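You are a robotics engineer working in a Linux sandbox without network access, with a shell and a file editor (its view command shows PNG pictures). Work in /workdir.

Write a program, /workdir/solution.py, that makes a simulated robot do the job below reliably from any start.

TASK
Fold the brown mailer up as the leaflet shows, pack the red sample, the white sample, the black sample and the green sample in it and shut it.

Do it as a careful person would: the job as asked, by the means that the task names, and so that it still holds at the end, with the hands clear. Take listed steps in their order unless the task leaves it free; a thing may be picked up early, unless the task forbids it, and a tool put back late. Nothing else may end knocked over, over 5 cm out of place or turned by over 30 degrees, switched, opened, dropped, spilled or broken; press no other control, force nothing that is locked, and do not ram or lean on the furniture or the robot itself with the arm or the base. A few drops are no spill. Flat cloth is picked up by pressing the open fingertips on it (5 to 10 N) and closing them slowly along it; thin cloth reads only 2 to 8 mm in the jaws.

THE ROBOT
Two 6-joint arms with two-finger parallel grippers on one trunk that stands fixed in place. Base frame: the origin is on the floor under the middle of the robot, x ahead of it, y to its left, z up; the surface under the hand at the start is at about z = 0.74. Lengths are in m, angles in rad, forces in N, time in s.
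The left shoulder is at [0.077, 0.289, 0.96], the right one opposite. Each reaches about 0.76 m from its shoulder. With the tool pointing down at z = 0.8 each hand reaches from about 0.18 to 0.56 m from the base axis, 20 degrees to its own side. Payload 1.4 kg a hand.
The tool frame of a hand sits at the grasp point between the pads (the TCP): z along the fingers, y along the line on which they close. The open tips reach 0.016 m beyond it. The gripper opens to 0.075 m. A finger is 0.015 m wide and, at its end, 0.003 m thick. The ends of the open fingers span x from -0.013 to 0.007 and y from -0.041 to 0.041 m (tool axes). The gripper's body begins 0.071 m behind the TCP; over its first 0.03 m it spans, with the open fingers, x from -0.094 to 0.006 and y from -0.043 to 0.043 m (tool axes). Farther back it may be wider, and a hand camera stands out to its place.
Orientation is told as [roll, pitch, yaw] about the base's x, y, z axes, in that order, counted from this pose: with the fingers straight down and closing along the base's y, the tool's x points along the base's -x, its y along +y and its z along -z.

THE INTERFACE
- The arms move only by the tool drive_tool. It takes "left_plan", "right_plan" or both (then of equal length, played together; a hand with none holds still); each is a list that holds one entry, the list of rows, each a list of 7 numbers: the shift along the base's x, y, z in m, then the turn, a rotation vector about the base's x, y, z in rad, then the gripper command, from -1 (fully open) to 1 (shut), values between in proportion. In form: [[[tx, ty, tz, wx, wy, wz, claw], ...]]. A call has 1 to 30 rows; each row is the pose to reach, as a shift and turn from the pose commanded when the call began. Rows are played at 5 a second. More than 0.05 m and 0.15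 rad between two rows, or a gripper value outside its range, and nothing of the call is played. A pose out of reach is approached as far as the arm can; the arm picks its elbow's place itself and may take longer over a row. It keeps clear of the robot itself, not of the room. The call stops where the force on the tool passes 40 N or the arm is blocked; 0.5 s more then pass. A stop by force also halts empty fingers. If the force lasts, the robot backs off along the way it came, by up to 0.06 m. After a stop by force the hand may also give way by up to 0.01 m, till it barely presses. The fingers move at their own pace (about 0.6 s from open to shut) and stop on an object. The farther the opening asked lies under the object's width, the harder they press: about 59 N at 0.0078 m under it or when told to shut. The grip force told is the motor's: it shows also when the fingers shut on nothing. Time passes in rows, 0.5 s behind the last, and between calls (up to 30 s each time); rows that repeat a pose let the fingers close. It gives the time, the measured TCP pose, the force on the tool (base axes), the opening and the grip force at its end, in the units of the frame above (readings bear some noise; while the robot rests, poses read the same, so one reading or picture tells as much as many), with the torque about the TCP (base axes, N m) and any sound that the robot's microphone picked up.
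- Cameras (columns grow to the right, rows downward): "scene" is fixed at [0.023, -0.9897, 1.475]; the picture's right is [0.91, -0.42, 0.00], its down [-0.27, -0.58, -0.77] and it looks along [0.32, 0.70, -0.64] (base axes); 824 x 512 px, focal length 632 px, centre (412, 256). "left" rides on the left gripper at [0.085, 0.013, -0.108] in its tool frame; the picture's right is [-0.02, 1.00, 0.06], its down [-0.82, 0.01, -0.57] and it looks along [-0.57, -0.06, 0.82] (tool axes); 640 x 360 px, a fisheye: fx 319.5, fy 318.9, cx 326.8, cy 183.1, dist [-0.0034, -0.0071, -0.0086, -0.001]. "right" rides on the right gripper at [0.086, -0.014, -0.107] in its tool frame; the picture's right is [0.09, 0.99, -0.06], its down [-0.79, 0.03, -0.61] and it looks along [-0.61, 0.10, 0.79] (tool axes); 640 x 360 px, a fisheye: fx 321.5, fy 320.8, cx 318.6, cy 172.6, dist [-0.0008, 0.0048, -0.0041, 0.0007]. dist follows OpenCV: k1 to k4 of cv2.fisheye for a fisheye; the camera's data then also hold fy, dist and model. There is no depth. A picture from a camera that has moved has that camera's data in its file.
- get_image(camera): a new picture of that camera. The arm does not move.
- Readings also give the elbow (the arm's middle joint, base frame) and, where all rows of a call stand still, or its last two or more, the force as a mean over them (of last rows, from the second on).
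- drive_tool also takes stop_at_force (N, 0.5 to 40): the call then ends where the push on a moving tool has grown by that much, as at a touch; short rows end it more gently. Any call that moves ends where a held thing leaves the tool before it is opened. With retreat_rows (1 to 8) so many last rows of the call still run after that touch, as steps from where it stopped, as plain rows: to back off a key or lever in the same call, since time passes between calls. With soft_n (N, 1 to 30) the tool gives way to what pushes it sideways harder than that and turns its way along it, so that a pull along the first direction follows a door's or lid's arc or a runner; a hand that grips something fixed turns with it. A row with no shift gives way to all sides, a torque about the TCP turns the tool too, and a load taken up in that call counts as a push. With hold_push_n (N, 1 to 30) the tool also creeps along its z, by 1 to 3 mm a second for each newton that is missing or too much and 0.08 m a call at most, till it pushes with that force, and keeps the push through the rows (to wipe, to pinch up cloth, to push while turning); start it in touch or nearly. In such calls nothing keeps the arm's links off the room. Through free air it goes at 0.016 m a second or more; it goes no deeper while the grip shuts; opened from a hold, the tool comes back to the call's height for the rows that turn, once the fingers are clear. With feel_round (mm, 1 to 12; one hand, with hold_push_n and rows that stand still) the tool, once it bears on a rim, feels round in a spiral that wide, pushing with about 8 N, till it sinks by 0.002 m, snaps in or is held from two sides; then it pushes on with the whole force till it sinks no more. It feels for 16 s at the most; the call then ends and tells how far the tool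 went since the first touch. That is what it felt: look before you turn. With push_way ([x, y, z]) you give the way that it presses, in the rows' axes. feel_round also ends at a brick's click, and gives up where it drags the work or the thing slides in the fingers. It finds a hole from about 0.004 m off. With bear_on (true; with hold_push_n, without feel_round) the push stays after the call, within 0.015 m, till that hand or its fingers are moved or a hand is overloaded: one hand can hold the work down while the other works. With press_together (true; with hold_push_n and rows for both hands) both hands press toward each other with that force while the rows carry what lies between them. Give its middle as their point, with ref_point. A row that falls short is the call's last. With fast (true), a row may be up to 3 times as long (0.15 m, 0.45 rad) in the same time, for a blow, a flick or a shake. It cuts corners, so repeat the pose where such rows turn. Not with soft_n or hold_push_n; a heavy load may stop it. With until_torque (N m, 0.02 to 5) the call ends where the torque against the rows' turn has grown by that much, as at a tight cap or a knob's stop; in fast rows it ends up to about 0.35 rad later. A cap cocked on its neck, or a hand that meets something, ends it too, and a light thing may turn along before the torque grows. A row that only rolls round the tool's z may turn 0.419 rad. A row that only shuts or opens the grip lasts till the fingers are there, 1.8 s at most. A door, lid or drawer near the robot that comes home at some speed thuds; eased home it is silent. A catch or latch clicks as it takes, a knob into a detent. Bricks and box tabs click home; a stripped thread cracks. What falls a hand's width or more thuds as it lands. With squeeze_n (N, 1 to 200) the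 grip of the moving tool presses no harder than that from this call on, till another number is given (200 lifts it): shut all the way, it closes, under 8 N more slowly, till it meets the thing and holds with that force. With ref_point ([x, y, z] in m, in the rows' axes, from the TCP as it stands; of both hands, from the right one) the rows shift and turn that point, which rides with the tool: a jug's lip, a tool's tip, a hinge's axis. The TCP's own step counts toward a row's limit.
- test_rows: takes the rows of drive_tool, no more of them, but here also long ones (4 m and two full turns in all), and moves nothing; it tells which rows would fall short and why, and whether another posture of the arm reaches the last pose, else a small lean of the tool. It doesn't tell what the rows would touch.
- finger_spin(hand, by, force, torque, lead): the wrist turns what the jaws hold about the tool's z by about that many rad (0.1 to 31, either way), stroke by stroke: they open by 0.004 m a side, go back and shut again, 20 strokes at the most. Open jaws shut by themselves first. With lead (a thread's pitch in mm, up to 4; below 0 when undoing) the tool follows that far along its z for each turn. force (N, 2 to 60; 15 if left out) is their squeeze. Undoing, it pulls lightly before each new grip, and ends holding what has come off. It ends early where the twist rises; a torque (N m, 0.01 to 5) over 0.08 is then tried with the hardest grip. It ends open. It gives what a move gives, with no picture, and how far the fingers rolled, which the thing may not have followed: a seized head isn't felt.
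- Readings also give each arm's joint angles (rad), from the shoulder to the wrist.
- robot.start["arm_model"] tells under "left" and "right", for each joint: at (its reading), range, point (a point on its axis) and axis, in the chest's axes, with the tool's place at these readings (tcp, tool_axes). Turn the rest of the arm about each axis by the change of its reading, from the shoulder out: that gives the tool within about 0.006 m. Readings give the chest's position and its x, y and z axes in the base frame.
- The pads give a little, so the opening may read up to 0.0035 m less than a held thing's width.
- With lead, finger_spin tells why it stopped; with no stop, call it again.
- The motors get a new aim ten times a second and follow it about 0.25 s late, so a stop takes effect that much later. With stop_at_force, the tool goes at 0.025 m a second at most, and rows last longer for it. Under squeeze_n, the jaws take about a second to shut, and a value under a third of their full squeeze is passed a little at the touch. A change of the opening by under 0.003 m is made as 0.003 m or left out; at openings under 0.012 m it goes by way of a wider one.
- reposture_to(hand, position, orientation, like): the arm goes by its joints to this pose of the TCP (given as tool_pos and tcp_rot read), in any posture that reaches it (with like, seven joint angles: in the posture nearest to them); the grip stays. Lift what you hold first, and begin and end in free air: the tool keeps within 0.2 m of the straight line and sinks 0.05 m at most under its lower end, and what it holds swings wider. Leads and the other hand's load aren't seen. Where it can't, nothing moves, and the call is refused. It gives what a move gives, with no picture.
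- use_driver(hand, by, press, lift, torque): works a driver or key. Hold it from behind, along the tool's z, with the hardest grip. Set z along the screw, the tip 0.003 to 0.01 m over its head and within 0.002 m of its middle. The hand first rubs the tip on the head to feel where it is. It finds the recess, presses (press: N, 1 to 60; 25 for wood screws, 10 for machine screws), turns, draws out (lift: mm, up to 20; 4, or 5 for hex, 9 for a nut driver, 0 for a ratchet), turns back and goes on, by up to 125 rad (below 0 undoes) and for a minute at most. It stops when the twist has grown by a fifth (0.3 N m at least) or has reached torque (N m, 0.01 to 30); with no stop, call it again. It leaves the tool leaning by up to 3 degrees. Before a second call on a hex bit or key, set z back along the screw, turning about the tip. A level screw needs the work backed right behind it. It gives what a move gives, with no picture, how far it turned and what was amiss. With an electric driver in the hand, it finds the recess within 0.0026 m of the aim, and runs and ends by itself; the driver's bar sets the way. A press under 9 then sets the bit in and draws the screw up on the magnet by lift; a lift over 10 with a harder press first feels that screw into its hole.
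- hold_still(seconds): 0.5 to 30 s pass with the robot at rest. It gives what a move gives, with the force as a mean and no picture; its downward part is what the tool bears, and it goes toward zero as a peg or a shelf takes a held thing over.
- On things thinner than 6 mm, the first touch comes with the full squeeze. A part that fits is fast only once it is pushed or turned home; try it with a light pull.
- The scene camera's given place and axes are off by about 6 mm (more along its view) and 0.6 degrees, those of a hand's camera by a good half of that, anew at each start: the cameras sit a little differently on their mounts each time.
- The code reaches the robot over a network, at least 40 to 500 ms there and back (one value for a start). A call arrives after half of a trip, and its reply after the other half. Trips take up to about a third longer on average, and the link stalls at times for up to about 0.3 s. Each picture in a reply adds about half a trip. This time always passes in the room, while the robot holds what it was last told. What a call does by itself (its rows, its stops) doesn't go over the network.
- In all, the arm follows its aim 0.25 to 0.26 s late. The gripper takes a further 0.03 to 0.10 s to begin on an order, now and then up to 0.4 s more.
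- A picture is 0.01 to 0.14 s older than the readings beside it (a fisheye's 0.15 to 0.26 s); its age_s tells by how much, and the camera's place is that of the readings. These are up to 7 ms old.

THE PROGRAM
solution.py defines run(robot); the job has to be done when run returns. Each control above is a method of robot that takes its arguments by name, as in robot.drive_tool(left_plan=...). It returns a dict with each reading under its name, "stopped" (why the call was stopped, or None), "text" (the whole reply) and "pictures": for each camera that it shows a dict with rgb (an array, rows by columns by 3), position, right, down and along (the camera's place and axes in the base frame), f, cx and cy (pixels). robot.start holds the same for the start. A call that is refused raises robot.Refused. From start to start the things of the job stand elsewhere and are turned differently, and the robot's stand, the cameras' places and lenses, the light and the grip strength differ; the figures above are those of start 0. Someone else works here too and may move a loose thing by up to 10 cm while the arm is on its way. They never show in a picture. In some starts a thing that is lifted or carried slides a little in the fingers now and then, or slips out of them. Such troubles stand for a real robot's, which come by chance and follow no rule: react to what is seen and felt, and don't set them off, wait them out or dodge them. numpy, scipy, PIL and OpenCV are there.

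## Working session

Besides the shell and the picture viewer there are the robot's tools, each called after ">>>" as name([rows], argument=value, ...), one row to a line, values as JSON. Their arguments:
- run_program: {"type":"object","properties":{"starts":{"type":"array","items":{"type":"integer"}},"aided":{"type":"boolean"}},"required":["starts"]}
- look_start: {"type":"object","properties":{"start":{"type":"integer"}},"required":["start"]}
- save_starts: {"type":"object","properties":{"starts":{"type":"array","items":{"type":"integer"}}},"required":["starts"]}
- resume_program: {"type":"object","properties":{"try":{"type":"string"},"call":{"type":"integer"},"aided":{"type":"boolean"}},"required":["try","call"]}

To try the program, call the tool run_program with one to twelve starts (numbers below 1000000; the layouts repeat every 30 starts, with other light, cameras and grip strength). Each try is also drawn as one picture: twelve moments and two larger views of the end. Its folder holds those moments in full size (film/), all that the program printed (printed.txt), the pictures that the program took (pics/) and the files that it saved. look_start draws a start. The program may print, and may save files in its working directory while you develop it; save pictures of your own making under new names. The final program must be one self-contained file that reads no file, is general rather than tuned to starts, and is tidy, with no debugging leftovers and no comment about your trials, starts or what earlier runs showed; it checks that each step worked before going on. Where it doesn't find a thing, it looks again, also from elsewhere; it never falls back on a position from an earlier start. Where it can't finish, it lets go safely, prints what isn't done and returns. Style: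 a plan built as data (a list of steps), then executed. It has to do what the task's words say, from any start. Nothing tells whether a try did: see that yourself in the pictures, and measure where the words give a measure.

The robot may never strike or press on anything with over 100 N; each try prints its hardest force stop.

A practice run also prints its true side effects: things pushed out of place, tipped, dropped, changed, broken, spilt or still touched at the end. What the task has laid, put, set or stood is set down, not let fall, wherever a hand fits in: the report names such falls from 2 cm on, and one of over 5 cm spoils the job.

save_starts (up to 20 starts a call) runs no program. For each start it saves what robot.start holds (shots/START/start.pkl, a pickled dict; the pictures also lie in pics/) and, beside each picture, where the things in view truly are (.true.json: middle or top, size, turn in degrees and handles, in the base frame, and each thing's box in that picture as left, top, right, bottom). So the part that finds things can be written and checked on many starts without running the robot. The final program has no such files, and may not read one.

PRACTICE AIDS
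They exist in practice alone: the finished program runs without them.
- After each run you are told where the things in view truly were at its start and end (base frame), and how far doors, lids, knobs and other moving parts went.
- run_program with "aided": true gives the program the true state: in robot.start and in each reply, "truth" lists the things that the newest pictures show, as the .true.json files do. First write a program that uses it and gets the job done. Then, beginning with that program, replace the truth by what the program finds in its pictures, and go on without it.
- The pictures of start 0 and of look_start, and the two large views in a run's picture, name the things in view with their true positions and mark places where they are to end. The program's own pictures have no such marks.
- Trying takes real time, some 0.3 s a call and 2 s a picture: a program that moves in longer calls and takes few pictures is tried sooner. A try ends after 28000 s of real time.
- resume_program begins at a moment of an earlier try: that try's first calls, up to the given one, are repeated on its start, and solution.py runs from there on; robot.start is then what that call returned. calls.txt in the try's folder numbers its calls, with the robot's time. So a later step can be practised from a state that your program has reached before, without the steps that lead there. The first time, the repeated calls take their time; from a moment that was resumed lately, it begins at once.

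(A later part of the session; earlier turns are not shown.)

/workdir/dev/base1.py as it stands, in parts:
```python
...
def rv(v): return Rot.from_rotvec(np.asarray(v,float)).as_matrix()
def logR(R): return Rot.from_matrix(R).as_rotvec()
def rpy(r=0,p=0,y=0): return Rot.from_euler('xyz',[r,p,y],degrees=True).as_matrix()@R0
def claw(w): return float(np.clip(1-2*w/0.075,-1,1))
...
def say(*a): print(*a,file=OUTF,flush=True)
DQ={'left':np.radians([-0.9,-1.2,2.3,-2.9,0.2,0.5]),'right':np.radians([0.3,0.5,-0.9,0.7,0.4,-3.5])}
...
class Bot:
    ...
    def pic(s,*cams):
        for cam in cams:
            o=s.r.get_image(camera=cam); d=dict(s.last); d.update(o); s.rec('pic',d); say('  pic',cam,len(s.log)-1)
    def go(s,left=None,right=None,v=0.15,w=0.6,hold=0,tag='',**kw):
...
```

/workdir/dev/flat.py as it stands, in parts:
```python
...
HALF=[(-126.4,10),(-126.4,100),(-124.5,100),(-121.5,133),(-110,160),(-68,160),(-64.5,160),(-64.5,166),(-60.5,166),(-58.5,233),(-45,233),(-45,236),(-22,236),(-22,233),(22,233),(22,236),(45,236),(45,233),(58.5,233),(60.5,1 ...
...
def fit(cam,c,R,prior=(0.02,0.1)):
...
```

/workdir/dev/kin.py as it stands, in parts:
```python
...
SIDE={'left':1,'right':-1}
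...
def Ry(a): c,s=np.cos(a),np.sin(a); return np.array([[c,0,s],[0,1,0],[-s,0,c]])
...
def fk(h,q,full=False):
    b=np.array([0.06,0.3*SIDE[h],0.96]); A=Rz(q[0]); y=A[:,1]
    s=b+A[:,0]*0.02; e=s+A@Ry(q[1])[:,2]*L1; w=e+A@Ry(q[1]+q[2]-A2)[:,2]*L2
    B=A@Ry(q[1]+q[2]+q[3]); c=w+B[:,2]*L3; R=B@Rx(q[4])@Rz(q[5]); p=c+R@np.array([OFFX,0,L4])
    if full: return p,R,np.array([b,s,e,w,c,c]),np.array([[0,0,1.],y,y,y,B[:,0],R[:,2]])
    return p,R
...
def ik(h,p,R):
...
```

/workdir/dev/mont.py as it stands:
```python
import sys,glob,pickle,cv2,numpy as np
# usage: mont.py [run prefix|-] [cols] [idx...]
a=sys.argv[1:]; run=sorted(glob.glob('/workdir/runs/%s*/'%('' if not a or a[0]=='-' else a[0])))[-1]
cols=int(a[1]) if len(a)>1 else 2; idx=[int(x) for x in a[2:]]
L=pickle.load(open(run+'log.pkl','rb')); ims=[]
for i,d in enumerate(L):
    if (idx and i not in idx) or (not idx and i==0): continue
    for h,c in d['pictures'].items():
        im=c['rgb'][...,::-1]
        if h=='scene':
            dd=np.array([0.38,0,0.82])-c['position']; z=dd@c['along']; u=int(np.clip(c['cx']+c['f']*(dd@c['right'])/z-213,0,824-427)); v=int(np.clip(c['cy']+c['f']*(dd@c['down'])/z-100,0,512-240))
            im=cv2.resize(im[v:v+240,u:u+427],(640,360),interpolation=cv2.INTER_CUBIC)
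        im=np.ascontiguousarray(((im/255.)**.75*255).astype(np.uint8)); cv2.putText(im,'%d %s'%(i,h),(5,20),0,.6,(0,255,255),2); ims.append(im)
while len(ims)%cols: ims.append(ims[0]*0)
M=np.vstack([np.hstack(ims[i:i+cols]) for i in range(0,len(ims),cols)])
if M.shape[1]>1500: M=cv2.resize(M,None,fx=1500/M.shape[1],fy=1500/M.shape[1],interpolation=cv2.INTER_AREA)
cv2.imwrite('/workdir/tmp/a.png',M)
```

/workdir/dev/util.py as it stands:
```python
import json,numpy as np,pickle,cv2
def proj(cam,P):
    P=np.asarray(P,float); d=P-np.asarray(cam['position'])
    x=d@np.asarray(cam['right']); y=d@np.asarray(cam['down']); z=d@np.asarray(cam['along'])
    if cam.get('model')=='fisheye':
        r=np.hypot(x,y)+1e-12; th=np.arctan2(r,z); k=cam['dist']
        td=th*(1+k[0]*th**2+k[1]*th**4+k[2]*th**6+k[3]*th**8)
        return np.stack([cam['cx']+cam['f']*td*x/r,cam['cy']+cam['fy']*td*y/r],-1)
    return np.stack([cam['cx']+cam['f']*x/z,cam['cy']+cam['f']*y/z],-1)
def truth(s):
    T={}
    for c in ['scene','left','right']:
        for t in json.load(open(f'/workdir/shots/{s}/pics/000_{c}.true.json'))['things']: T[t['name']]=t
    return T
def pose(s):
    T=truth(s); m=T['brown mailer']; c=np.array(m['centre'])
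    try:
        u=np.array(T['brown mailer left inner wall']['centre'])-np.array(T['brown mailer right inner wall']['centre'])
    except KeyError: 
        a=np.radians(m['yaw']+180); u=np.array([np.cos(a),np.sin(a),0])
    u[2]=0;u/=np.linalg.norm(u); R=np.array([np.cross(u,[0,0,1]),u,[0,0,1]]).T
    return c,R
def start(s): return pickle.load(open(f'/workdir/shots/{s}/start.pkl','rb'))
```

View /workdir/tmp/a.png

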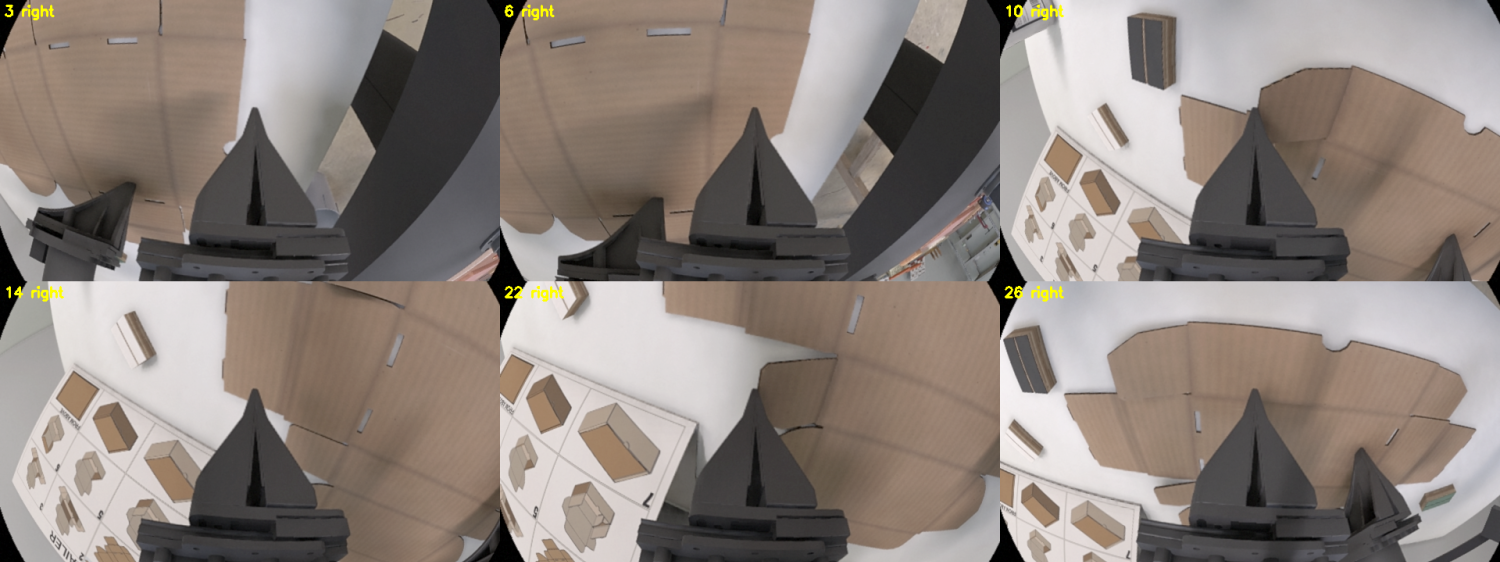

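```bash
cd /workdir; cat > dev/e2.py <<'E'
def main(b):
    P=b.P
    RL=rpy(-15,0,-10); Y=-60
    b.go(left=P((-10,70,40),RL),right=P((-90,-172,40),rpy(0,0,0)))
    b.go(left=[P((-10,70,2),RL),P((-10,70,2),RL,F=(0,0,-22))])
    b.pic('right'); up=np.array([0,0,1.])
    def arc(H,n,a,r,R,F=0,Fz=0,dz=0,pt=(0,3,16),g=0):
        d=np.array([*n,0.])*np.cos(np.radians(a))+up*np.sin(np.radians(a)); return P(np.array([*H,-1.5])+r*d+up*dz,R,g,pt,F=-F*d+up*Fz)
    A=lambda a,r,t,**k: arc((-90,-100),(0,-1),a,r,rpy(t,0,0),**k)
    b.go(right=[A(0,72,0,dz=5),A(0,72,0,Fz=-2),A(0,60,0,Fz=-2),A(0,60,0,F=4,Fz=-2)]+[A(a,60,-.3*a,F=4) for a in (10,20,30,40,50,60)],tag='lift')
    b.go(right=[A(60,80,0),A(10,80,45)],tag='release')
    tl=lambda a: np.interp(a,[30,100],[45,0])
    for lo,hi in ((10,80),(40,100),(60,120),(80,140),(100,165)):
        b.go(right=[A(a,45,tl(a)) for a in np.linspace(lo,hi,6)],tag='to %d'%hi)
        b.go(right=[A(a,45,tl(a)) for a in np.linspace(hi,hi-65,4)],tag='back')
        if hi==120: b.go(right=A(55,45,tl(55)),hold=28,tag='wait'); b.go(right=A(55,45,tl(55)),hold=28,tag='wait'); b.pic('right')
    b.pic('right')
    b.go(right=[A(90,80,0),A(150,80,0),A(150,45,-35)]+[A(a,45,-20) for a in (130,110,90)],tag='unfold')
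    b.go(right=[A(a,45,-20) for a in (110,130)],tag='back')
    b.go(right=[A(a,45,-10) for a in (110,90,65)],tag='unfold')
    b.go(right=[A(a,45,-20) for a in (90,130)],tag='back'); b.pic('right')
    b.go(right=[A(120,90,0),P((-100,-100,90),rpy(),60),P((-100,-100,32),rpy(0,20,0),60)]); b.pic('right')
    def W(a,g):
        R=Ry(np.radians(a)); return P(np.array([-64,-100,0])+R@[-36,0,32],R@rpy(0,-45,0),g)
    b.go(right=[W(0,60),W(0,0)],hold=3,tag='grip')
    for a in (15,30,45,60): b.go(right=[W(a-7,0),W(a,0)],tag='wall %d'%a)
    b.pic('right','left')
    b.go(right=W(60,50),hold=3,tag='open')
E
cat dev/kin.py dev/base1.py dev/e2.py > solution.py
```

```text
(no output)
```

>>> run_program(starts=[8], aided=true)

```text
start 8: the program ran to its end; ended at 64 s after 34 calls; force stops 0; side effects: sample box is still touched; picture: runs/010_start8/film.png
truly, at the start (base frame, m): brown mailer middle [0.391, -0.007, 0.748], turned -92.0 degrees; red sample middle [0.28, 0.346, 0.756], turned 0.0 degrees; brown mailer inside top [0.395, -0.007, 0.75], turned -92.0 degrees; white sample middle [0.41, -0.377, 0.756], turned -148.0 degrees; black sample middle [0.283, -0.264, 0.756], turned 177.0 degrees; green sample middle [0.507, 0.285, 0.756], turned -67.0 degrees; brown mailer left front ear middle [0.302, 0.125, 0.748], turned to -0.0 degrees (shut 90.0, open 0.0); brown mailer right front ear middle [0.293, -0.132, 0.748], turned to -0.0 degrees (shut 90.0, open 0.0); brown mailer right outer wall middle [0.387, -0.142, 0.748], turned to 0.0 degrees (shut 90.0, open 0.0); brown mailer right wall top middle [0.386, -0.176, 0.748], turned to 0.0 degrees (shut 90.0, open 0.0); brown mailer left outer wall middle [0.396, 0.128, 0.748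], turned to 0.0 degrees (shut 90.0, open 0.0); brown mailer left wall top middle [0.397, 0.163, 0.748], turned to 0.0 degrees (shut 90.0, open 0.0); brown mailer right inner wall middle [0.385, -0.211, 0.748], turned to 0.0 degrees (shut 90.0, open 0.0); brown mailer left inner wall middle [0.398, 0.197, 0.748], turned to 0.0 degrees (shut 90.0, open 0.0); brown mailer front wall middle [0.296, -0.003, 0.748], turned to 0.0 degrees (shut 90.0, open 0.0); brown mailer right back ear middle [0.481, -0.138, 0.748], turned to 0.0 degrees (shut 90.0, open 0.0)
truly, at the end (base frame, m): brown mailer middle [0.396, -0.008, 0.748], turned -90.0 degrees; red sample middle [0.28, 0.346, 0.756], turned 0.0 degrees; brown mailer inside top [0.4, -0.008, 0.75], turned -90.0 degrees; white sample middle [0.41, -0.377, 0.756], turned -148.0 degrees; black sample middle [0.283, -0.264, 0.756], turned 177.0 degrees; green sample middle [0.507, 0.285, 0.756], turned -67.0 degrees; brown mailer right front ear middle [0.309, -0.111, 0.783], turned to 84.2 degrees (shut 90.0, open 0.0); brown mailer left outer wall middle [0.395, 0.127, 0.749], turned to 0.7 degrees (shut 90.0, open 0.0); brown mailer left wall top middle [0.395, 0.162, 0.749], turned to 0.0 degrees (shut 90.0, open 0.0); brown mailer right outer wall middle [0.396, -0.143, 0.748], turned to 0.2 degrees (shut 90.0, open 0.0); brown mailer left front ear middle [0.302, 0.12, 0.756], turned to 1.3 degrees (shut 90.0, open 0.0); brown mailer right wall top middle [0.396, -0.178, 0.749], turned to -0.1 degrees (shut 90.0, open 0.0); brown mailer left back ear middle [0.49, 0.121, 0.749], turned to 1.3 degrees (shut 90.0, open 0.0); brown mailer front wall middle [0.301, -0.008, 0.756], turned to 13.4 degrees (shut 90.0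, open 0.0); brown mailer left inner wall middle [0.395, 0.196, 0.75], turned to 0.0 degrees (shut 90.0, open 0.0); brown mailer back wall middle [0.491, -0.008, 0.748], turned to 0.0 degrees (shut 90.0, open 0.0)
truly, parts that move: brown mailer left front ear turns from 90 (shut) to 0 (open) degrees: -0 at the start, -0 to 2.2 on the way, 1.3 at the end; brown mailer right front ear turns from 90 (shut) to 0 (open) degrees: -0 at the start, -0 to 164 on the way, 84.2 at the end; brown mailer right outer wall turns from 90 (shut) to 0 (open) degrees: 0 at the start, 0 to 0.2 on the way, 0.2 at the end; brown mailer right wall top turns from 90 (shut) to 0 (open) degrees: 0 at the start, -0.1 to 0 on the way, -0.1 at the end; brown mailer left outer wall turns from 90 (shut) to 0 (open) degrees: 0 at the start, 0 to 2.9 on the way, 0.7 at the end; brown mailer left wall top turns from 90 (shut) to 0 (open) degrees: 0 at the start, 0 to 0 on the way, 0 at the end; brown mailer right inner wall turns from 90 (shut) to 0 (open) degrees: 0 at the start, 0 to 0 on the way, -0 at the end; brown mailer left inner wall turns from 90 (shut) to 0 (open) degrees: 0 at the start, 0 to 0 on the way, 0 at the end
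```

```bash
cd /workdir; cat $(ls -d runs/*/ | tail -1)out.txt; python3 dev/mont.py - 3
```

```text
1  l tip [-11.2  70.9  42.7] err [-1.2  0.8  2.8] F [-4.   1.7  1.3] op 0.0  |[0.391, -0.007, 0.748] -92.0 0
1  r tip [ -90.  -170.1   38.8] err [-0.1  2.  -1.2] F [-0.3 -0.9  1.6] op 0.0  |[0.391, -0.007, 0.748] -92.0 0
2  l tip [-12.1  73.7   0.4] err [ 15.5 -29.6  51.7] F [-0.4 -1.1 21.4] op 0.0  |[0.391, -0.007, 0.748] -92.0 0
  pic right 3
4 lift r tip [ -90.5 -134.6   47.7] err [ -6.6 -16.2   3.5] F [-3.6 -5.   1.8] op 0.0 RFE53 |[0.391, -0.007, 0.748] -92.0 0
5 release r tip [ -90.3 -180.8   11.2] err [-0.3  0.2  0.9] F [-2.3  1.1  1.3] op 0.0 RFE22 |[0.391, -0.007, 0.748] -92.0 0
6 to 80 r tip [ -90.8 -114.4   42.2] err [-0.9 -3.4  0. ] F [-1.3 -2.9  1.5] op 0.0 RFE75 |[0.391, -0.007, 0.748] -92.0 0
7 back r tip [ -92.1 -145.     8.2] err [-2.1  0.7  0.2] F [-1.8  1.3  1.8] op 0.0 RFE36 |[0.391, -0.007, 0.748] -92.0 0
8 to 100 r tip [-93.3 -99.4  43.9] err [-3.4 -4.   1. ] F [-2.1 -2.   0.4] op 0.0 F0 RFE94 |[0.391, -0.007, 0.748] -92.0 0
9 back r tip [ -89.6 -138.3   22.2] err [ 0.4  0.9 -0.1] F [-0.4  0.1  0.9] op 0.0 RFE46 |[0.391, -0.007, 0.748] -92.0 0
10 to 120 r tip [-92.2 -85.5  38.5] err [-2.3 -4.9  1. ] F [-1.8 -2.1  0.4] op 0.0 RFE110 |[0.391, -0.007, 0.748] -92.0 0
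11 back r tip [ -90.6 -127.8   33.9] err [-0.6  0.8  0. ] F [0.5 0.7 0.3] op 0.0 RFE59 |[0.391, -0.007, 0.748] -92.0 0
12 wait r tip [ -90.7 -127.8   33.9] err [-0.7  0.8  0. ] F [0.4 0.9 0.1] op 0.0 RFE58 |[0.391, -0.007, 0.748] -92.0 0
13 wait r tip [ -90.7 -127.8   33.9] err [-0.7  0.8  0. ] F [-0.5  0.5  0.7] op 0.0 RFE58 |[0.391, -0.007, 0.748] -92.0 0
  pic right 14
15 to 140 r tip [-91.7 -72.5  28.9] err [-1.7 -3.8  1.4] F [-0.8 -2.1  1.5] op 0.0 RFE134 |[0.391, -0.007, 0.748] -92.0 0
16 back r tip [ -91.8 -115.2   39.5] err [-1.8 -0.6 -1.7] F [ 1.1 -0.1 -0.5] op 0.0 RFE75 |[0.391, -0.007, 0.748] -92.0 0
17 to 165 r tip [-91.2 -61.5  12.6] err [-1.2 -1.9  2.4] F [-1.7 -1.   1.4] op 0.0 RFE164 |[0.391, -0.007, 0.748] -92.0 0
18 back r tip [-90.4 -93.3  40.9] err [-0.3  1.9 -1.9] F [ 1.4  2.5 -0.8] op 0.0 RFE101 |[0.391, -0.007, 0.748] -92.0 0
  pic right 19
   NOTE ['right hand out of reach, approached as far as the arm can: row 9 (row 9: the arm would meet the other arm; short by 0.006 m and 0.14 rad)']
   STOPPED unfold None
20 unfold r tip [-90.2 -47.6  32.6] err [0. 0. 0.] F [-0.6 -0.2  0.2] op 0.0 RFE84 |[0.391, -0.007, 0.748] -92.0 0
21 back r tip [-88.9 -73.2  33. ] err [ 1.1  0.7 -1. ] F [-3.  -3.1  1.4] op 0.0 RFE84 |[0.391, -0.007, 0.748] -92.0 0
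22 unfold r tip [ -91.1 -119.    36.4] err [-1.   3.2 -3.5] F [ 1.4  2.3 -1.2] op 0.0 RFE55 |[0.391, -0.007, 0.748] -92.0 0
23 back r tip [-88.3 -72.6  32.7] err [ 1.8  1.4 -1.4] F [-2.  -2.5  0. ] op 0.0 RFE65 |[0.391, -0.007, 0.748] -92.0 0
  pic right 24
25  r tip [-101.   -97.4   30.8] err [-1.   2.8 -1.2] F [-3.2 -1.8 -0.1] op 59.7 RFE65 |[0.391, -0.007, 0.748] -92.0 0
  pic right 26
   NOTE ["right hand out of reach, approached as far as the arm can: row 7 (row 7: the arm would meet the robot's body; short by 0.002 m and 0.105 rad)"]
   STOPPED grip None
27 grip r tip [-100.2  -99.8   25.8] err [0. 0. 0.] F [ 1.   1.  -1.6] op 59.7 RFE65 |[0.391, -0.007, 0.748] -92.0 0
   NOTE ["right hand out of reach, approached as far as the arm can: row 1 (row 1: the arm would meet the robot's body; short by 0.003 m and 0.105 rad)"]
   STOPPED wall 15 None
28 wall 15 r tip [-99.  -96.5  26.5] err [0. 0. 0.] F [0.1 1.6 0.4] op 2.0 RFE90 |[0.392, -0.007, 0.748] -92.0 0
29 wall 30 r tip [-93.2 -98.4  40.9] err [-13.2   1.9  -4.5] F [-2.2  1.7 -3.5] op 2.0 F8 LBE3 LFE2 LO3 RFE87 |[0.392, -0.007, 0.753] -92.0 3
30 wall 45 r tip [ -81.6 -101.7   45.9] err [-14.1  -1.1  -2.2] F [-4.1 -1.3 -3.5] op 2.0 F23 LBE2 LFE1 LO2 RFE88 |[0.394, -0.008, 0.753] -90.0 2
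31 wall 60 r tip [ -70.7 -103.1   46.8] err [-16.   -2.3  -0.7] F [-4.2 -0.4 -2.3] op 2.0 F37 LBE1 LFE1 LO1 RFE89 |[0.395, -0.008, 0.751] -90.0 1
  pic right 32
  pic left 33
34 open r tip [ -60.2 -101.4   47.2] err [-5.7 -1.1 -0.1] F [0.  0.1 0.7] op 49.6 F13 LBE1 LFE1 LO1 RFE84 |[0.396, -0.008, 0.748] -90.0 0
```

View /workdir/tmp/a.png

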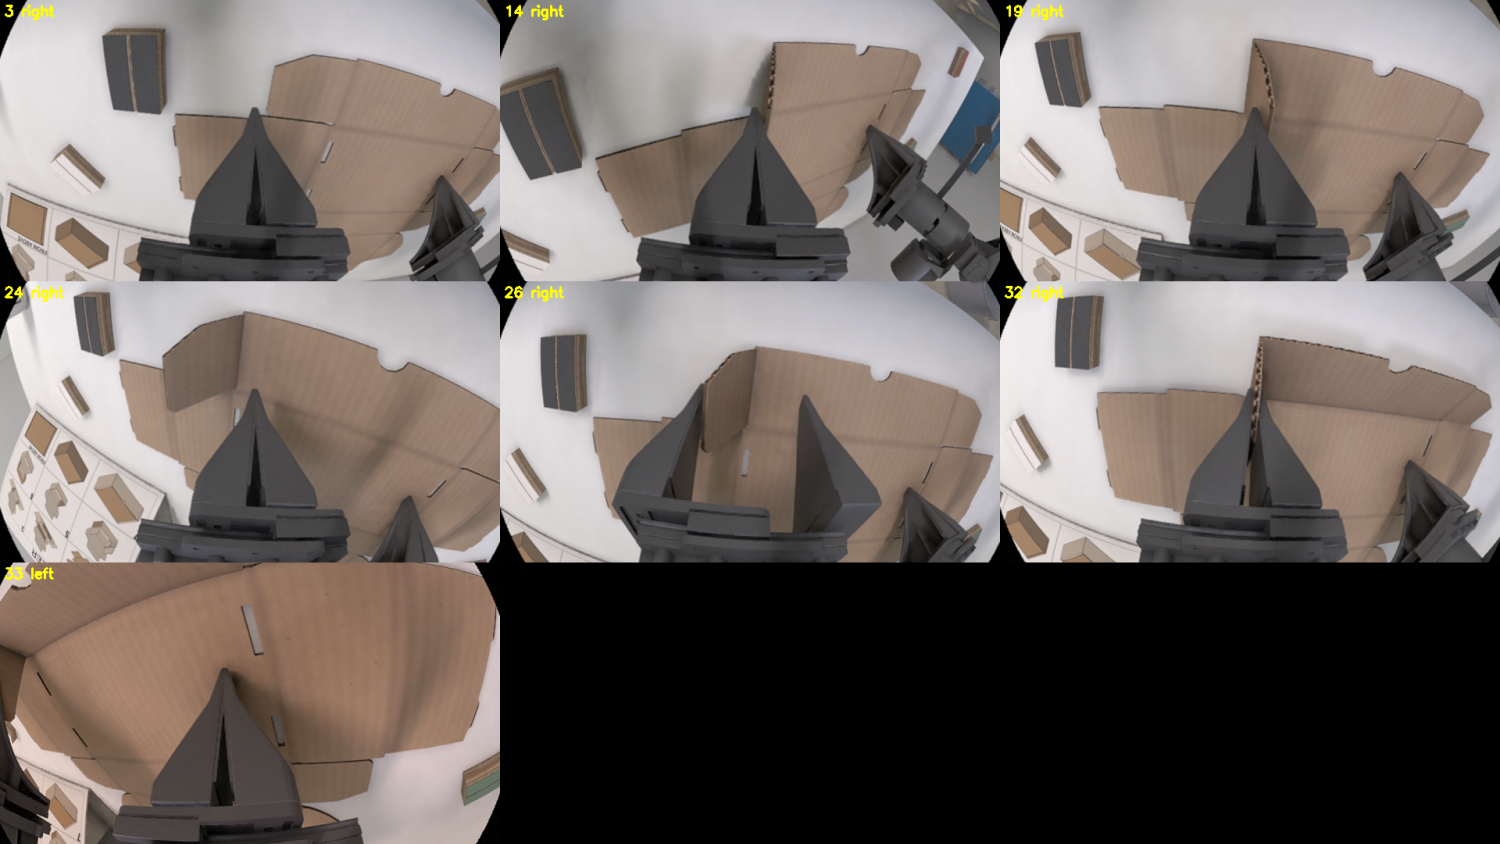

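```bash
cd /workdir
for g in osmesa egl; do MUJOCO_GL=$g python3 -c "
import mujoco
m=mujoco.MjModel.from_xml_string('<mujoco><worldbody><geom size=\"1\"/></worldbody></mujoco>'); r=mujoco.Renderer(m); print('ok')" 2>&1 | tail -1; done
cat > tmp/grip.py <<'E'
import sys; sys.path.insert(0,'dev')
from util import *; from flat import *; from kin import *
R0=np.diag([-1.,1,-1]); DQ={'left':np.radians([-0.9,-1.2,2.3,-2.9,0.2,0.5])}
def view(cam,p,R,y):
    X,Z=np.meshgrid(np.arange(120,-150,-.4),np.arange(-290,30,.4))
    uv=proj(cam,p+(np.stack([X,0*X+y,Z],-1)/1000)@R.T).astype(np.float32)
    im=cv2.remap(((cam['rgb']/255.)**.55*255).astype(np.uint8),uv[...,0],uv[...,1],cv2.INTER_CUBIC)[...,::-1].copy()
    for x in range(-140,121,20):
        for z in range(-280,21,20): cv2.circle(im,(int((120-x)/.4),int((z+290)/.4)),3 if x%100==0 and z%100==0 else 1,(0,0,255),-1)
    return im
d=start(13); p=np.array(d['right_tool_pos']); R=Rot.from_euler('xyz',d['right_tcp_rot']).as_matrix()@R0
a=view(d['pictures']['scene'],p,R,-10)
d=pickle.load(open('runs/004_start8/log.pkl','rb'))[14]; c,M=pose(8); cam=fit(d['pictures']['right'],c,M)['cam']
p,R=fk('left',ik('left',np.array(d['left_tool_pos']),Rot.from_euler('xyz',d['left_tcp_rot']).as_matrix()@R0)[0]+DQ['left'])
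cv2.imwrite('tmp/a.png',np.hstack([a,view(cam,p,R,0)]))
E
python3 tmp/grip.py
```

```text
AttributeError: 'NoneType' object has no attribute 'glGetError'
AttributeError: 'NoneType' object has no attribute 'eglQueryString'
```

View /workdir/tmp/a.png

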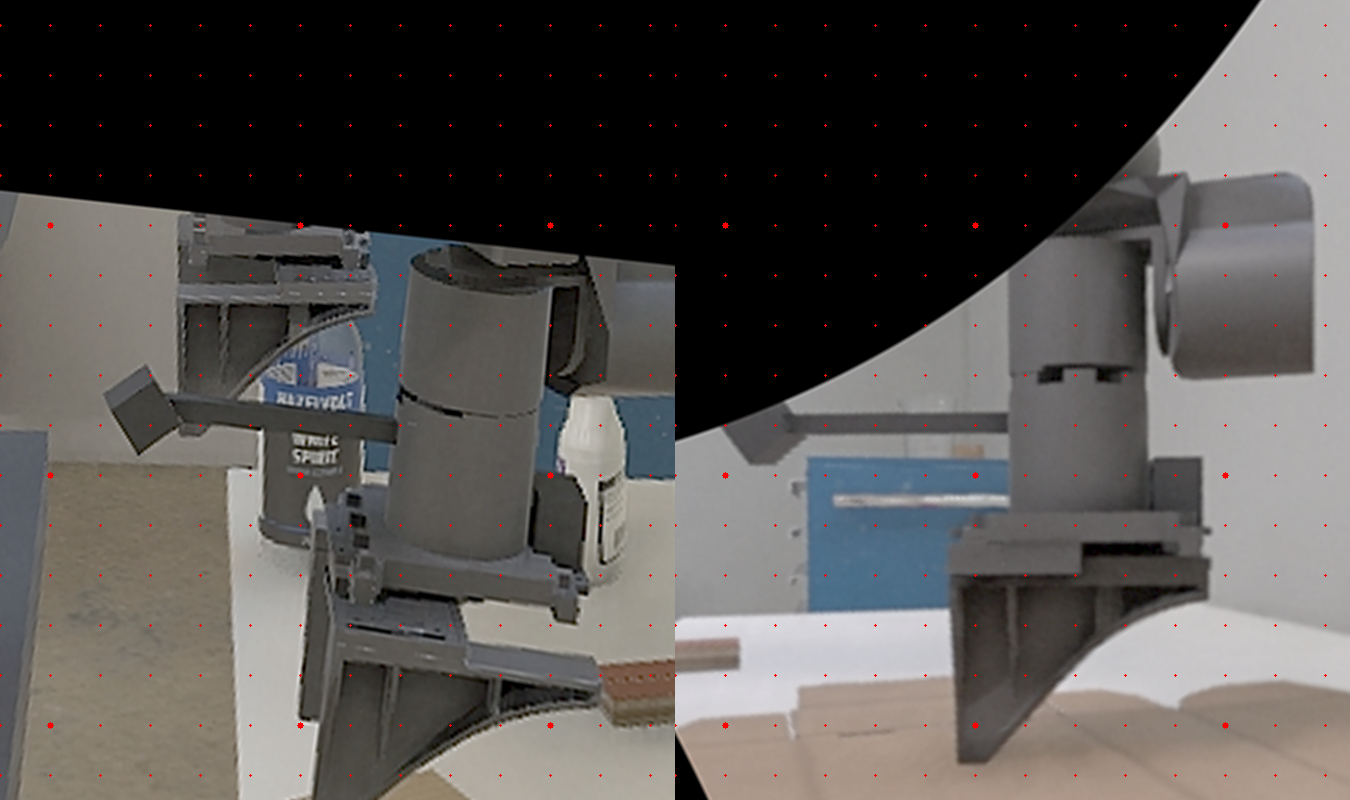

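```bash
cd /workdir; cat > dev/e2.py <<'E'
def main(b):
    rng=np.random.default_rng(1); D=[]
    b.go(left=(np.array([.36,.24,.86]),rpy(),0,np.zeros(3)),right=(np.array([.36,-.24,.86]),rpy(),0,np.zeros(3)),hold=2)
    for it in range(260):
        if it==130: b.go(left=(None,None,.075,None),right=(None,None,.075,None),hold=4)
        g=b.cmd['left'][2]; body=it%4==3
        while True:
            T={}
            for h,sg in SIDE.items():
                if body and h=='left': continue
                R=rv(rng.normal(0,.35,3)*[1,1,0])@rpy(0,0,-sg*rng.uniform(-50,130)); p=np.array([rng.uniform(.3,.44),sg*.19,rng.uniform(.76,.86)])
                if body: p[1]=rng.uniform(-.25,0); p[0]=.34
                T[h]=[(p+(np.array([-.007,0,0]) if body else np.array([0,-sg*.007,0]))*k,R) for k in range(30)]
            if all(ik(h,*x)[1]>0.03 for h in T for x in T[h][:24]): break
        o=b.r.test_rows(**{h+'_plan':[[[*map(float,p-b.cmd[h][0]),*map(float,logR(R@b.cmd[h][1].T)),claw(g)] for p,R in T[h]]] for h in T})
        D.append((T,g,o['text']))
    pickle.dump(D,open('probe.pkl','wb'))
    for d in D[:8]: say(d[2][:400])
E
cat dev/kin.py dev/base1.py dev/e2.py > solution.py
```

```text
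(no output)
```

>>> run_program(starts=[8], aided=true)

```text
start 8: the program ran to its end; ended at 30 s after 262 calls; force stops 0; side effects: none; picture: runs/011_start8/film.png
truly, at the start (base frame, m): brown mailer middle [0.391, -0.007, 0.748], turned -92.0 degrees; red sample middle [0.28, 0.346, 0.756], turned 0.0 degrees; brown mailer inside top [0.395, -0.007, 0.75], turned -92.0 degrees; white sample middle [0.41, -0.377, 0.756], turned -148.0 degrees; black sample middle [0.283, -0.264, 0.756], turned 177.0 degrees; green sample middle [0.507, 0.285, 0.756], turned -67.0 degrees; brown mailer left front ear middle [0.302, 0.125, 0.748], turned to -0.0 degrees (shut 90.0, open 0.0); brown mailer right front ear middle [0.293, -0.132, 0.748], turned to -0.0 degrees (shut 90.0, open 0.0); brown mailer right outer wall middle [0.387, -0.142, 0.748], turned to 0.0 degrees (shut 90.0, open 0.0); brown mailer right wall top middle [0.386, -0.176, 0.748], turned to 0.0 degrees (shut 90.0, open 0.0); brown mailer left outer wall middle [0.396, 0.128, 0.748], turned to 0.0 degrees (shut 90.0, open 0.0); brown mailer left wall top middle [0.397, 0.163, 0.748], turned to 0.0 degrees (shut 90.0, open 0.0); brown mailer right inner wall middle [0.385, -0.211, 0.748], turned to 0.0 degrees (shut 90.0, open 0.0); brown mailer left inner wall middle [0.398, 0.197, 0.748], turned to 0.0 degrees (shut 90.0, open 0.0); brown mailer front wall middle [0.296, -0.003, 0.748], turned to 0.0 degrees (shut 90.0, open 0.0); brown mailer right back ear middle [0.481, -0.138, 0.748], turned to 0.0 degrees (shut 90.0, open 0.0)
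truly, at the end (base frame, m): brown mailer middle [0.391, -0.007, 0.748], turned -92.0 degrees; red sample middle [0.28, 0.346, 0.756], turned 0.0 degrees; brown mailer inside top [0.395, -0.007, 0.75], turned -92.0 degrees; white sample middle [0.41, -0.377, 0.756], turned -148.0 degrees; black sample middle [0.283, -0.264, 0.756], turned 177.0 degrees; green sample middle [0.507, 0.285, 0.756], turned -67.0 degrees; brown mailer right inner wall middle [0.385, -0.211, 0.748], turned to 0.0 degrees (shut 90.0, open 0.0); brown mailer right wall top middle [0.386, -0.176, 0.748], turned to 0.0 degrees (shut 90.0, open 0.0); brown mailer left inner wall middle [0.398, 0.197, 0.748], turned to 0.0 degrees (shut 90.0, open 0.0); brown mailer left wall top middle [0.397, 0.163, 0.748], turned to 0.0 degrees (shut 90.0, open 0.0); brown mailer right outer wall middle [0.387, -0.142, 0.748], turned to 0.0 degrees (shut 90.0, open 0.0); brown mailer right front ear middle [0.293, -0.132, 0.748], turned to -0.0 degrees (shut 90.0, open 0.0); brown mailer left outer wall middle [0.396, 0.128, 0.748], turned to 0.0 degrees (shut 90.0, open 0.0); brown mailer left front ear middle [0.302, 0.125, 0.748], turned to -0.0 degrees (shut 90.0, open 0.0); brown mailer right back ear middle [0.481, -0.138, 0.748], turned to 0.0 degrees (shut 90.0, open 0.0); brown mailer left back ear middle [0.49, 0.119, 0.748], turned to 0.0 degrees (shut 90.0, open 0.0)
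truly, parts that move: brown mailer left front ear turns from 90 (shut) to 0 (open) degrees: -0 at the start, -0 to -0 on the way, -0 at the end; brown mailer right front ear turns from 90 (shut) to 0 (open) degrees: -0 at the start, -0 to -0 on the way, -0 at the end; brown mailer right outer wall turns from 90 (shut) to 0 (open) degrees: 0 at the start, 0 to 0 on the way, 0 at the end; brown mailer right wall top turns from 90 (shut) to 0 (open) degrees: 0 at the start, 0 to 0 on the way, 0 at the end; brown mailer left outer wall turns from 90 (shut) to 0 (open) degrees: 0 at the start, 0 to 0 on the way, 0 at the end; brown mailer left wall top turns from 90 (shut) to 0 (open) degrees: 0 at the start, 0 to 0 on the way, 0 at the end; brown mailer right inner wall turns from 90 (shut) to 0 (open) degrees: 0 at the start, 0 to 0 on the way, 0 at the end; brown mailer left inner wall turns from 90 (shut) to 0 (open) degrees: 0 at the start, 0 to 0 on the way, 0 at the end
```

```bash
cd /workdir; cat $(ls -d runs/*/ | tail -1)out.txt | tail -12
```

```text
2  l tip [-39.9 244.9  97.4] err [-0.3 -0.8  1.5] F [-0.8 -0.4  0.3] op 75.0  |[0.391, -0.007, 0.748] -92.0 0
2  r tip [ -23.3 -233.2   94.6] err [-0.4  0.8 -1.4] F [ 0.6  0.2 -0.3] op 75.0  |[0.391, -0.007, 0.748] -92.0 0
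left hand would fall short: row 19, 20, 21 (row 19: the arm would meet the other arm; short by 0.007 m and 0.0 rad; another posture of the arm reaches the last pose)
right hand would fall short: row 20, 21 (row 20: the arm would meet the other arm; short by 0.007 m and 0.0 rad; another posture of the arm reaches the last pose)
every row is in reach
every row is in reach
right hand would fall short: row 26, 27, 28, 29, 30 (row 26: the arm would meet the robot's body; short by 0.009 m and 0.0 rad; no clear posture reaches the last pose from here)
every row is in reach
left hand would fall short: row 12, 13, 14 (row 12: the arm would meet the other arm; short by 0.008 m and 0.0 rad; another posture of the arm reaches the last pose)
right hand would fall short: row 13, 14 (row 13: the arm would meet the other arm; short by 0.007 m and 0.0 rad; another posture of the arm reaches the last pose)
every row is in reach
right hand would fall short: row 24, 25, 26, 27, 28, 29, 30 (row 24: the arm would meet the robot's body; short by 0.004 m and 0.0 rad; no clear posture reaches the last pose from here)
```

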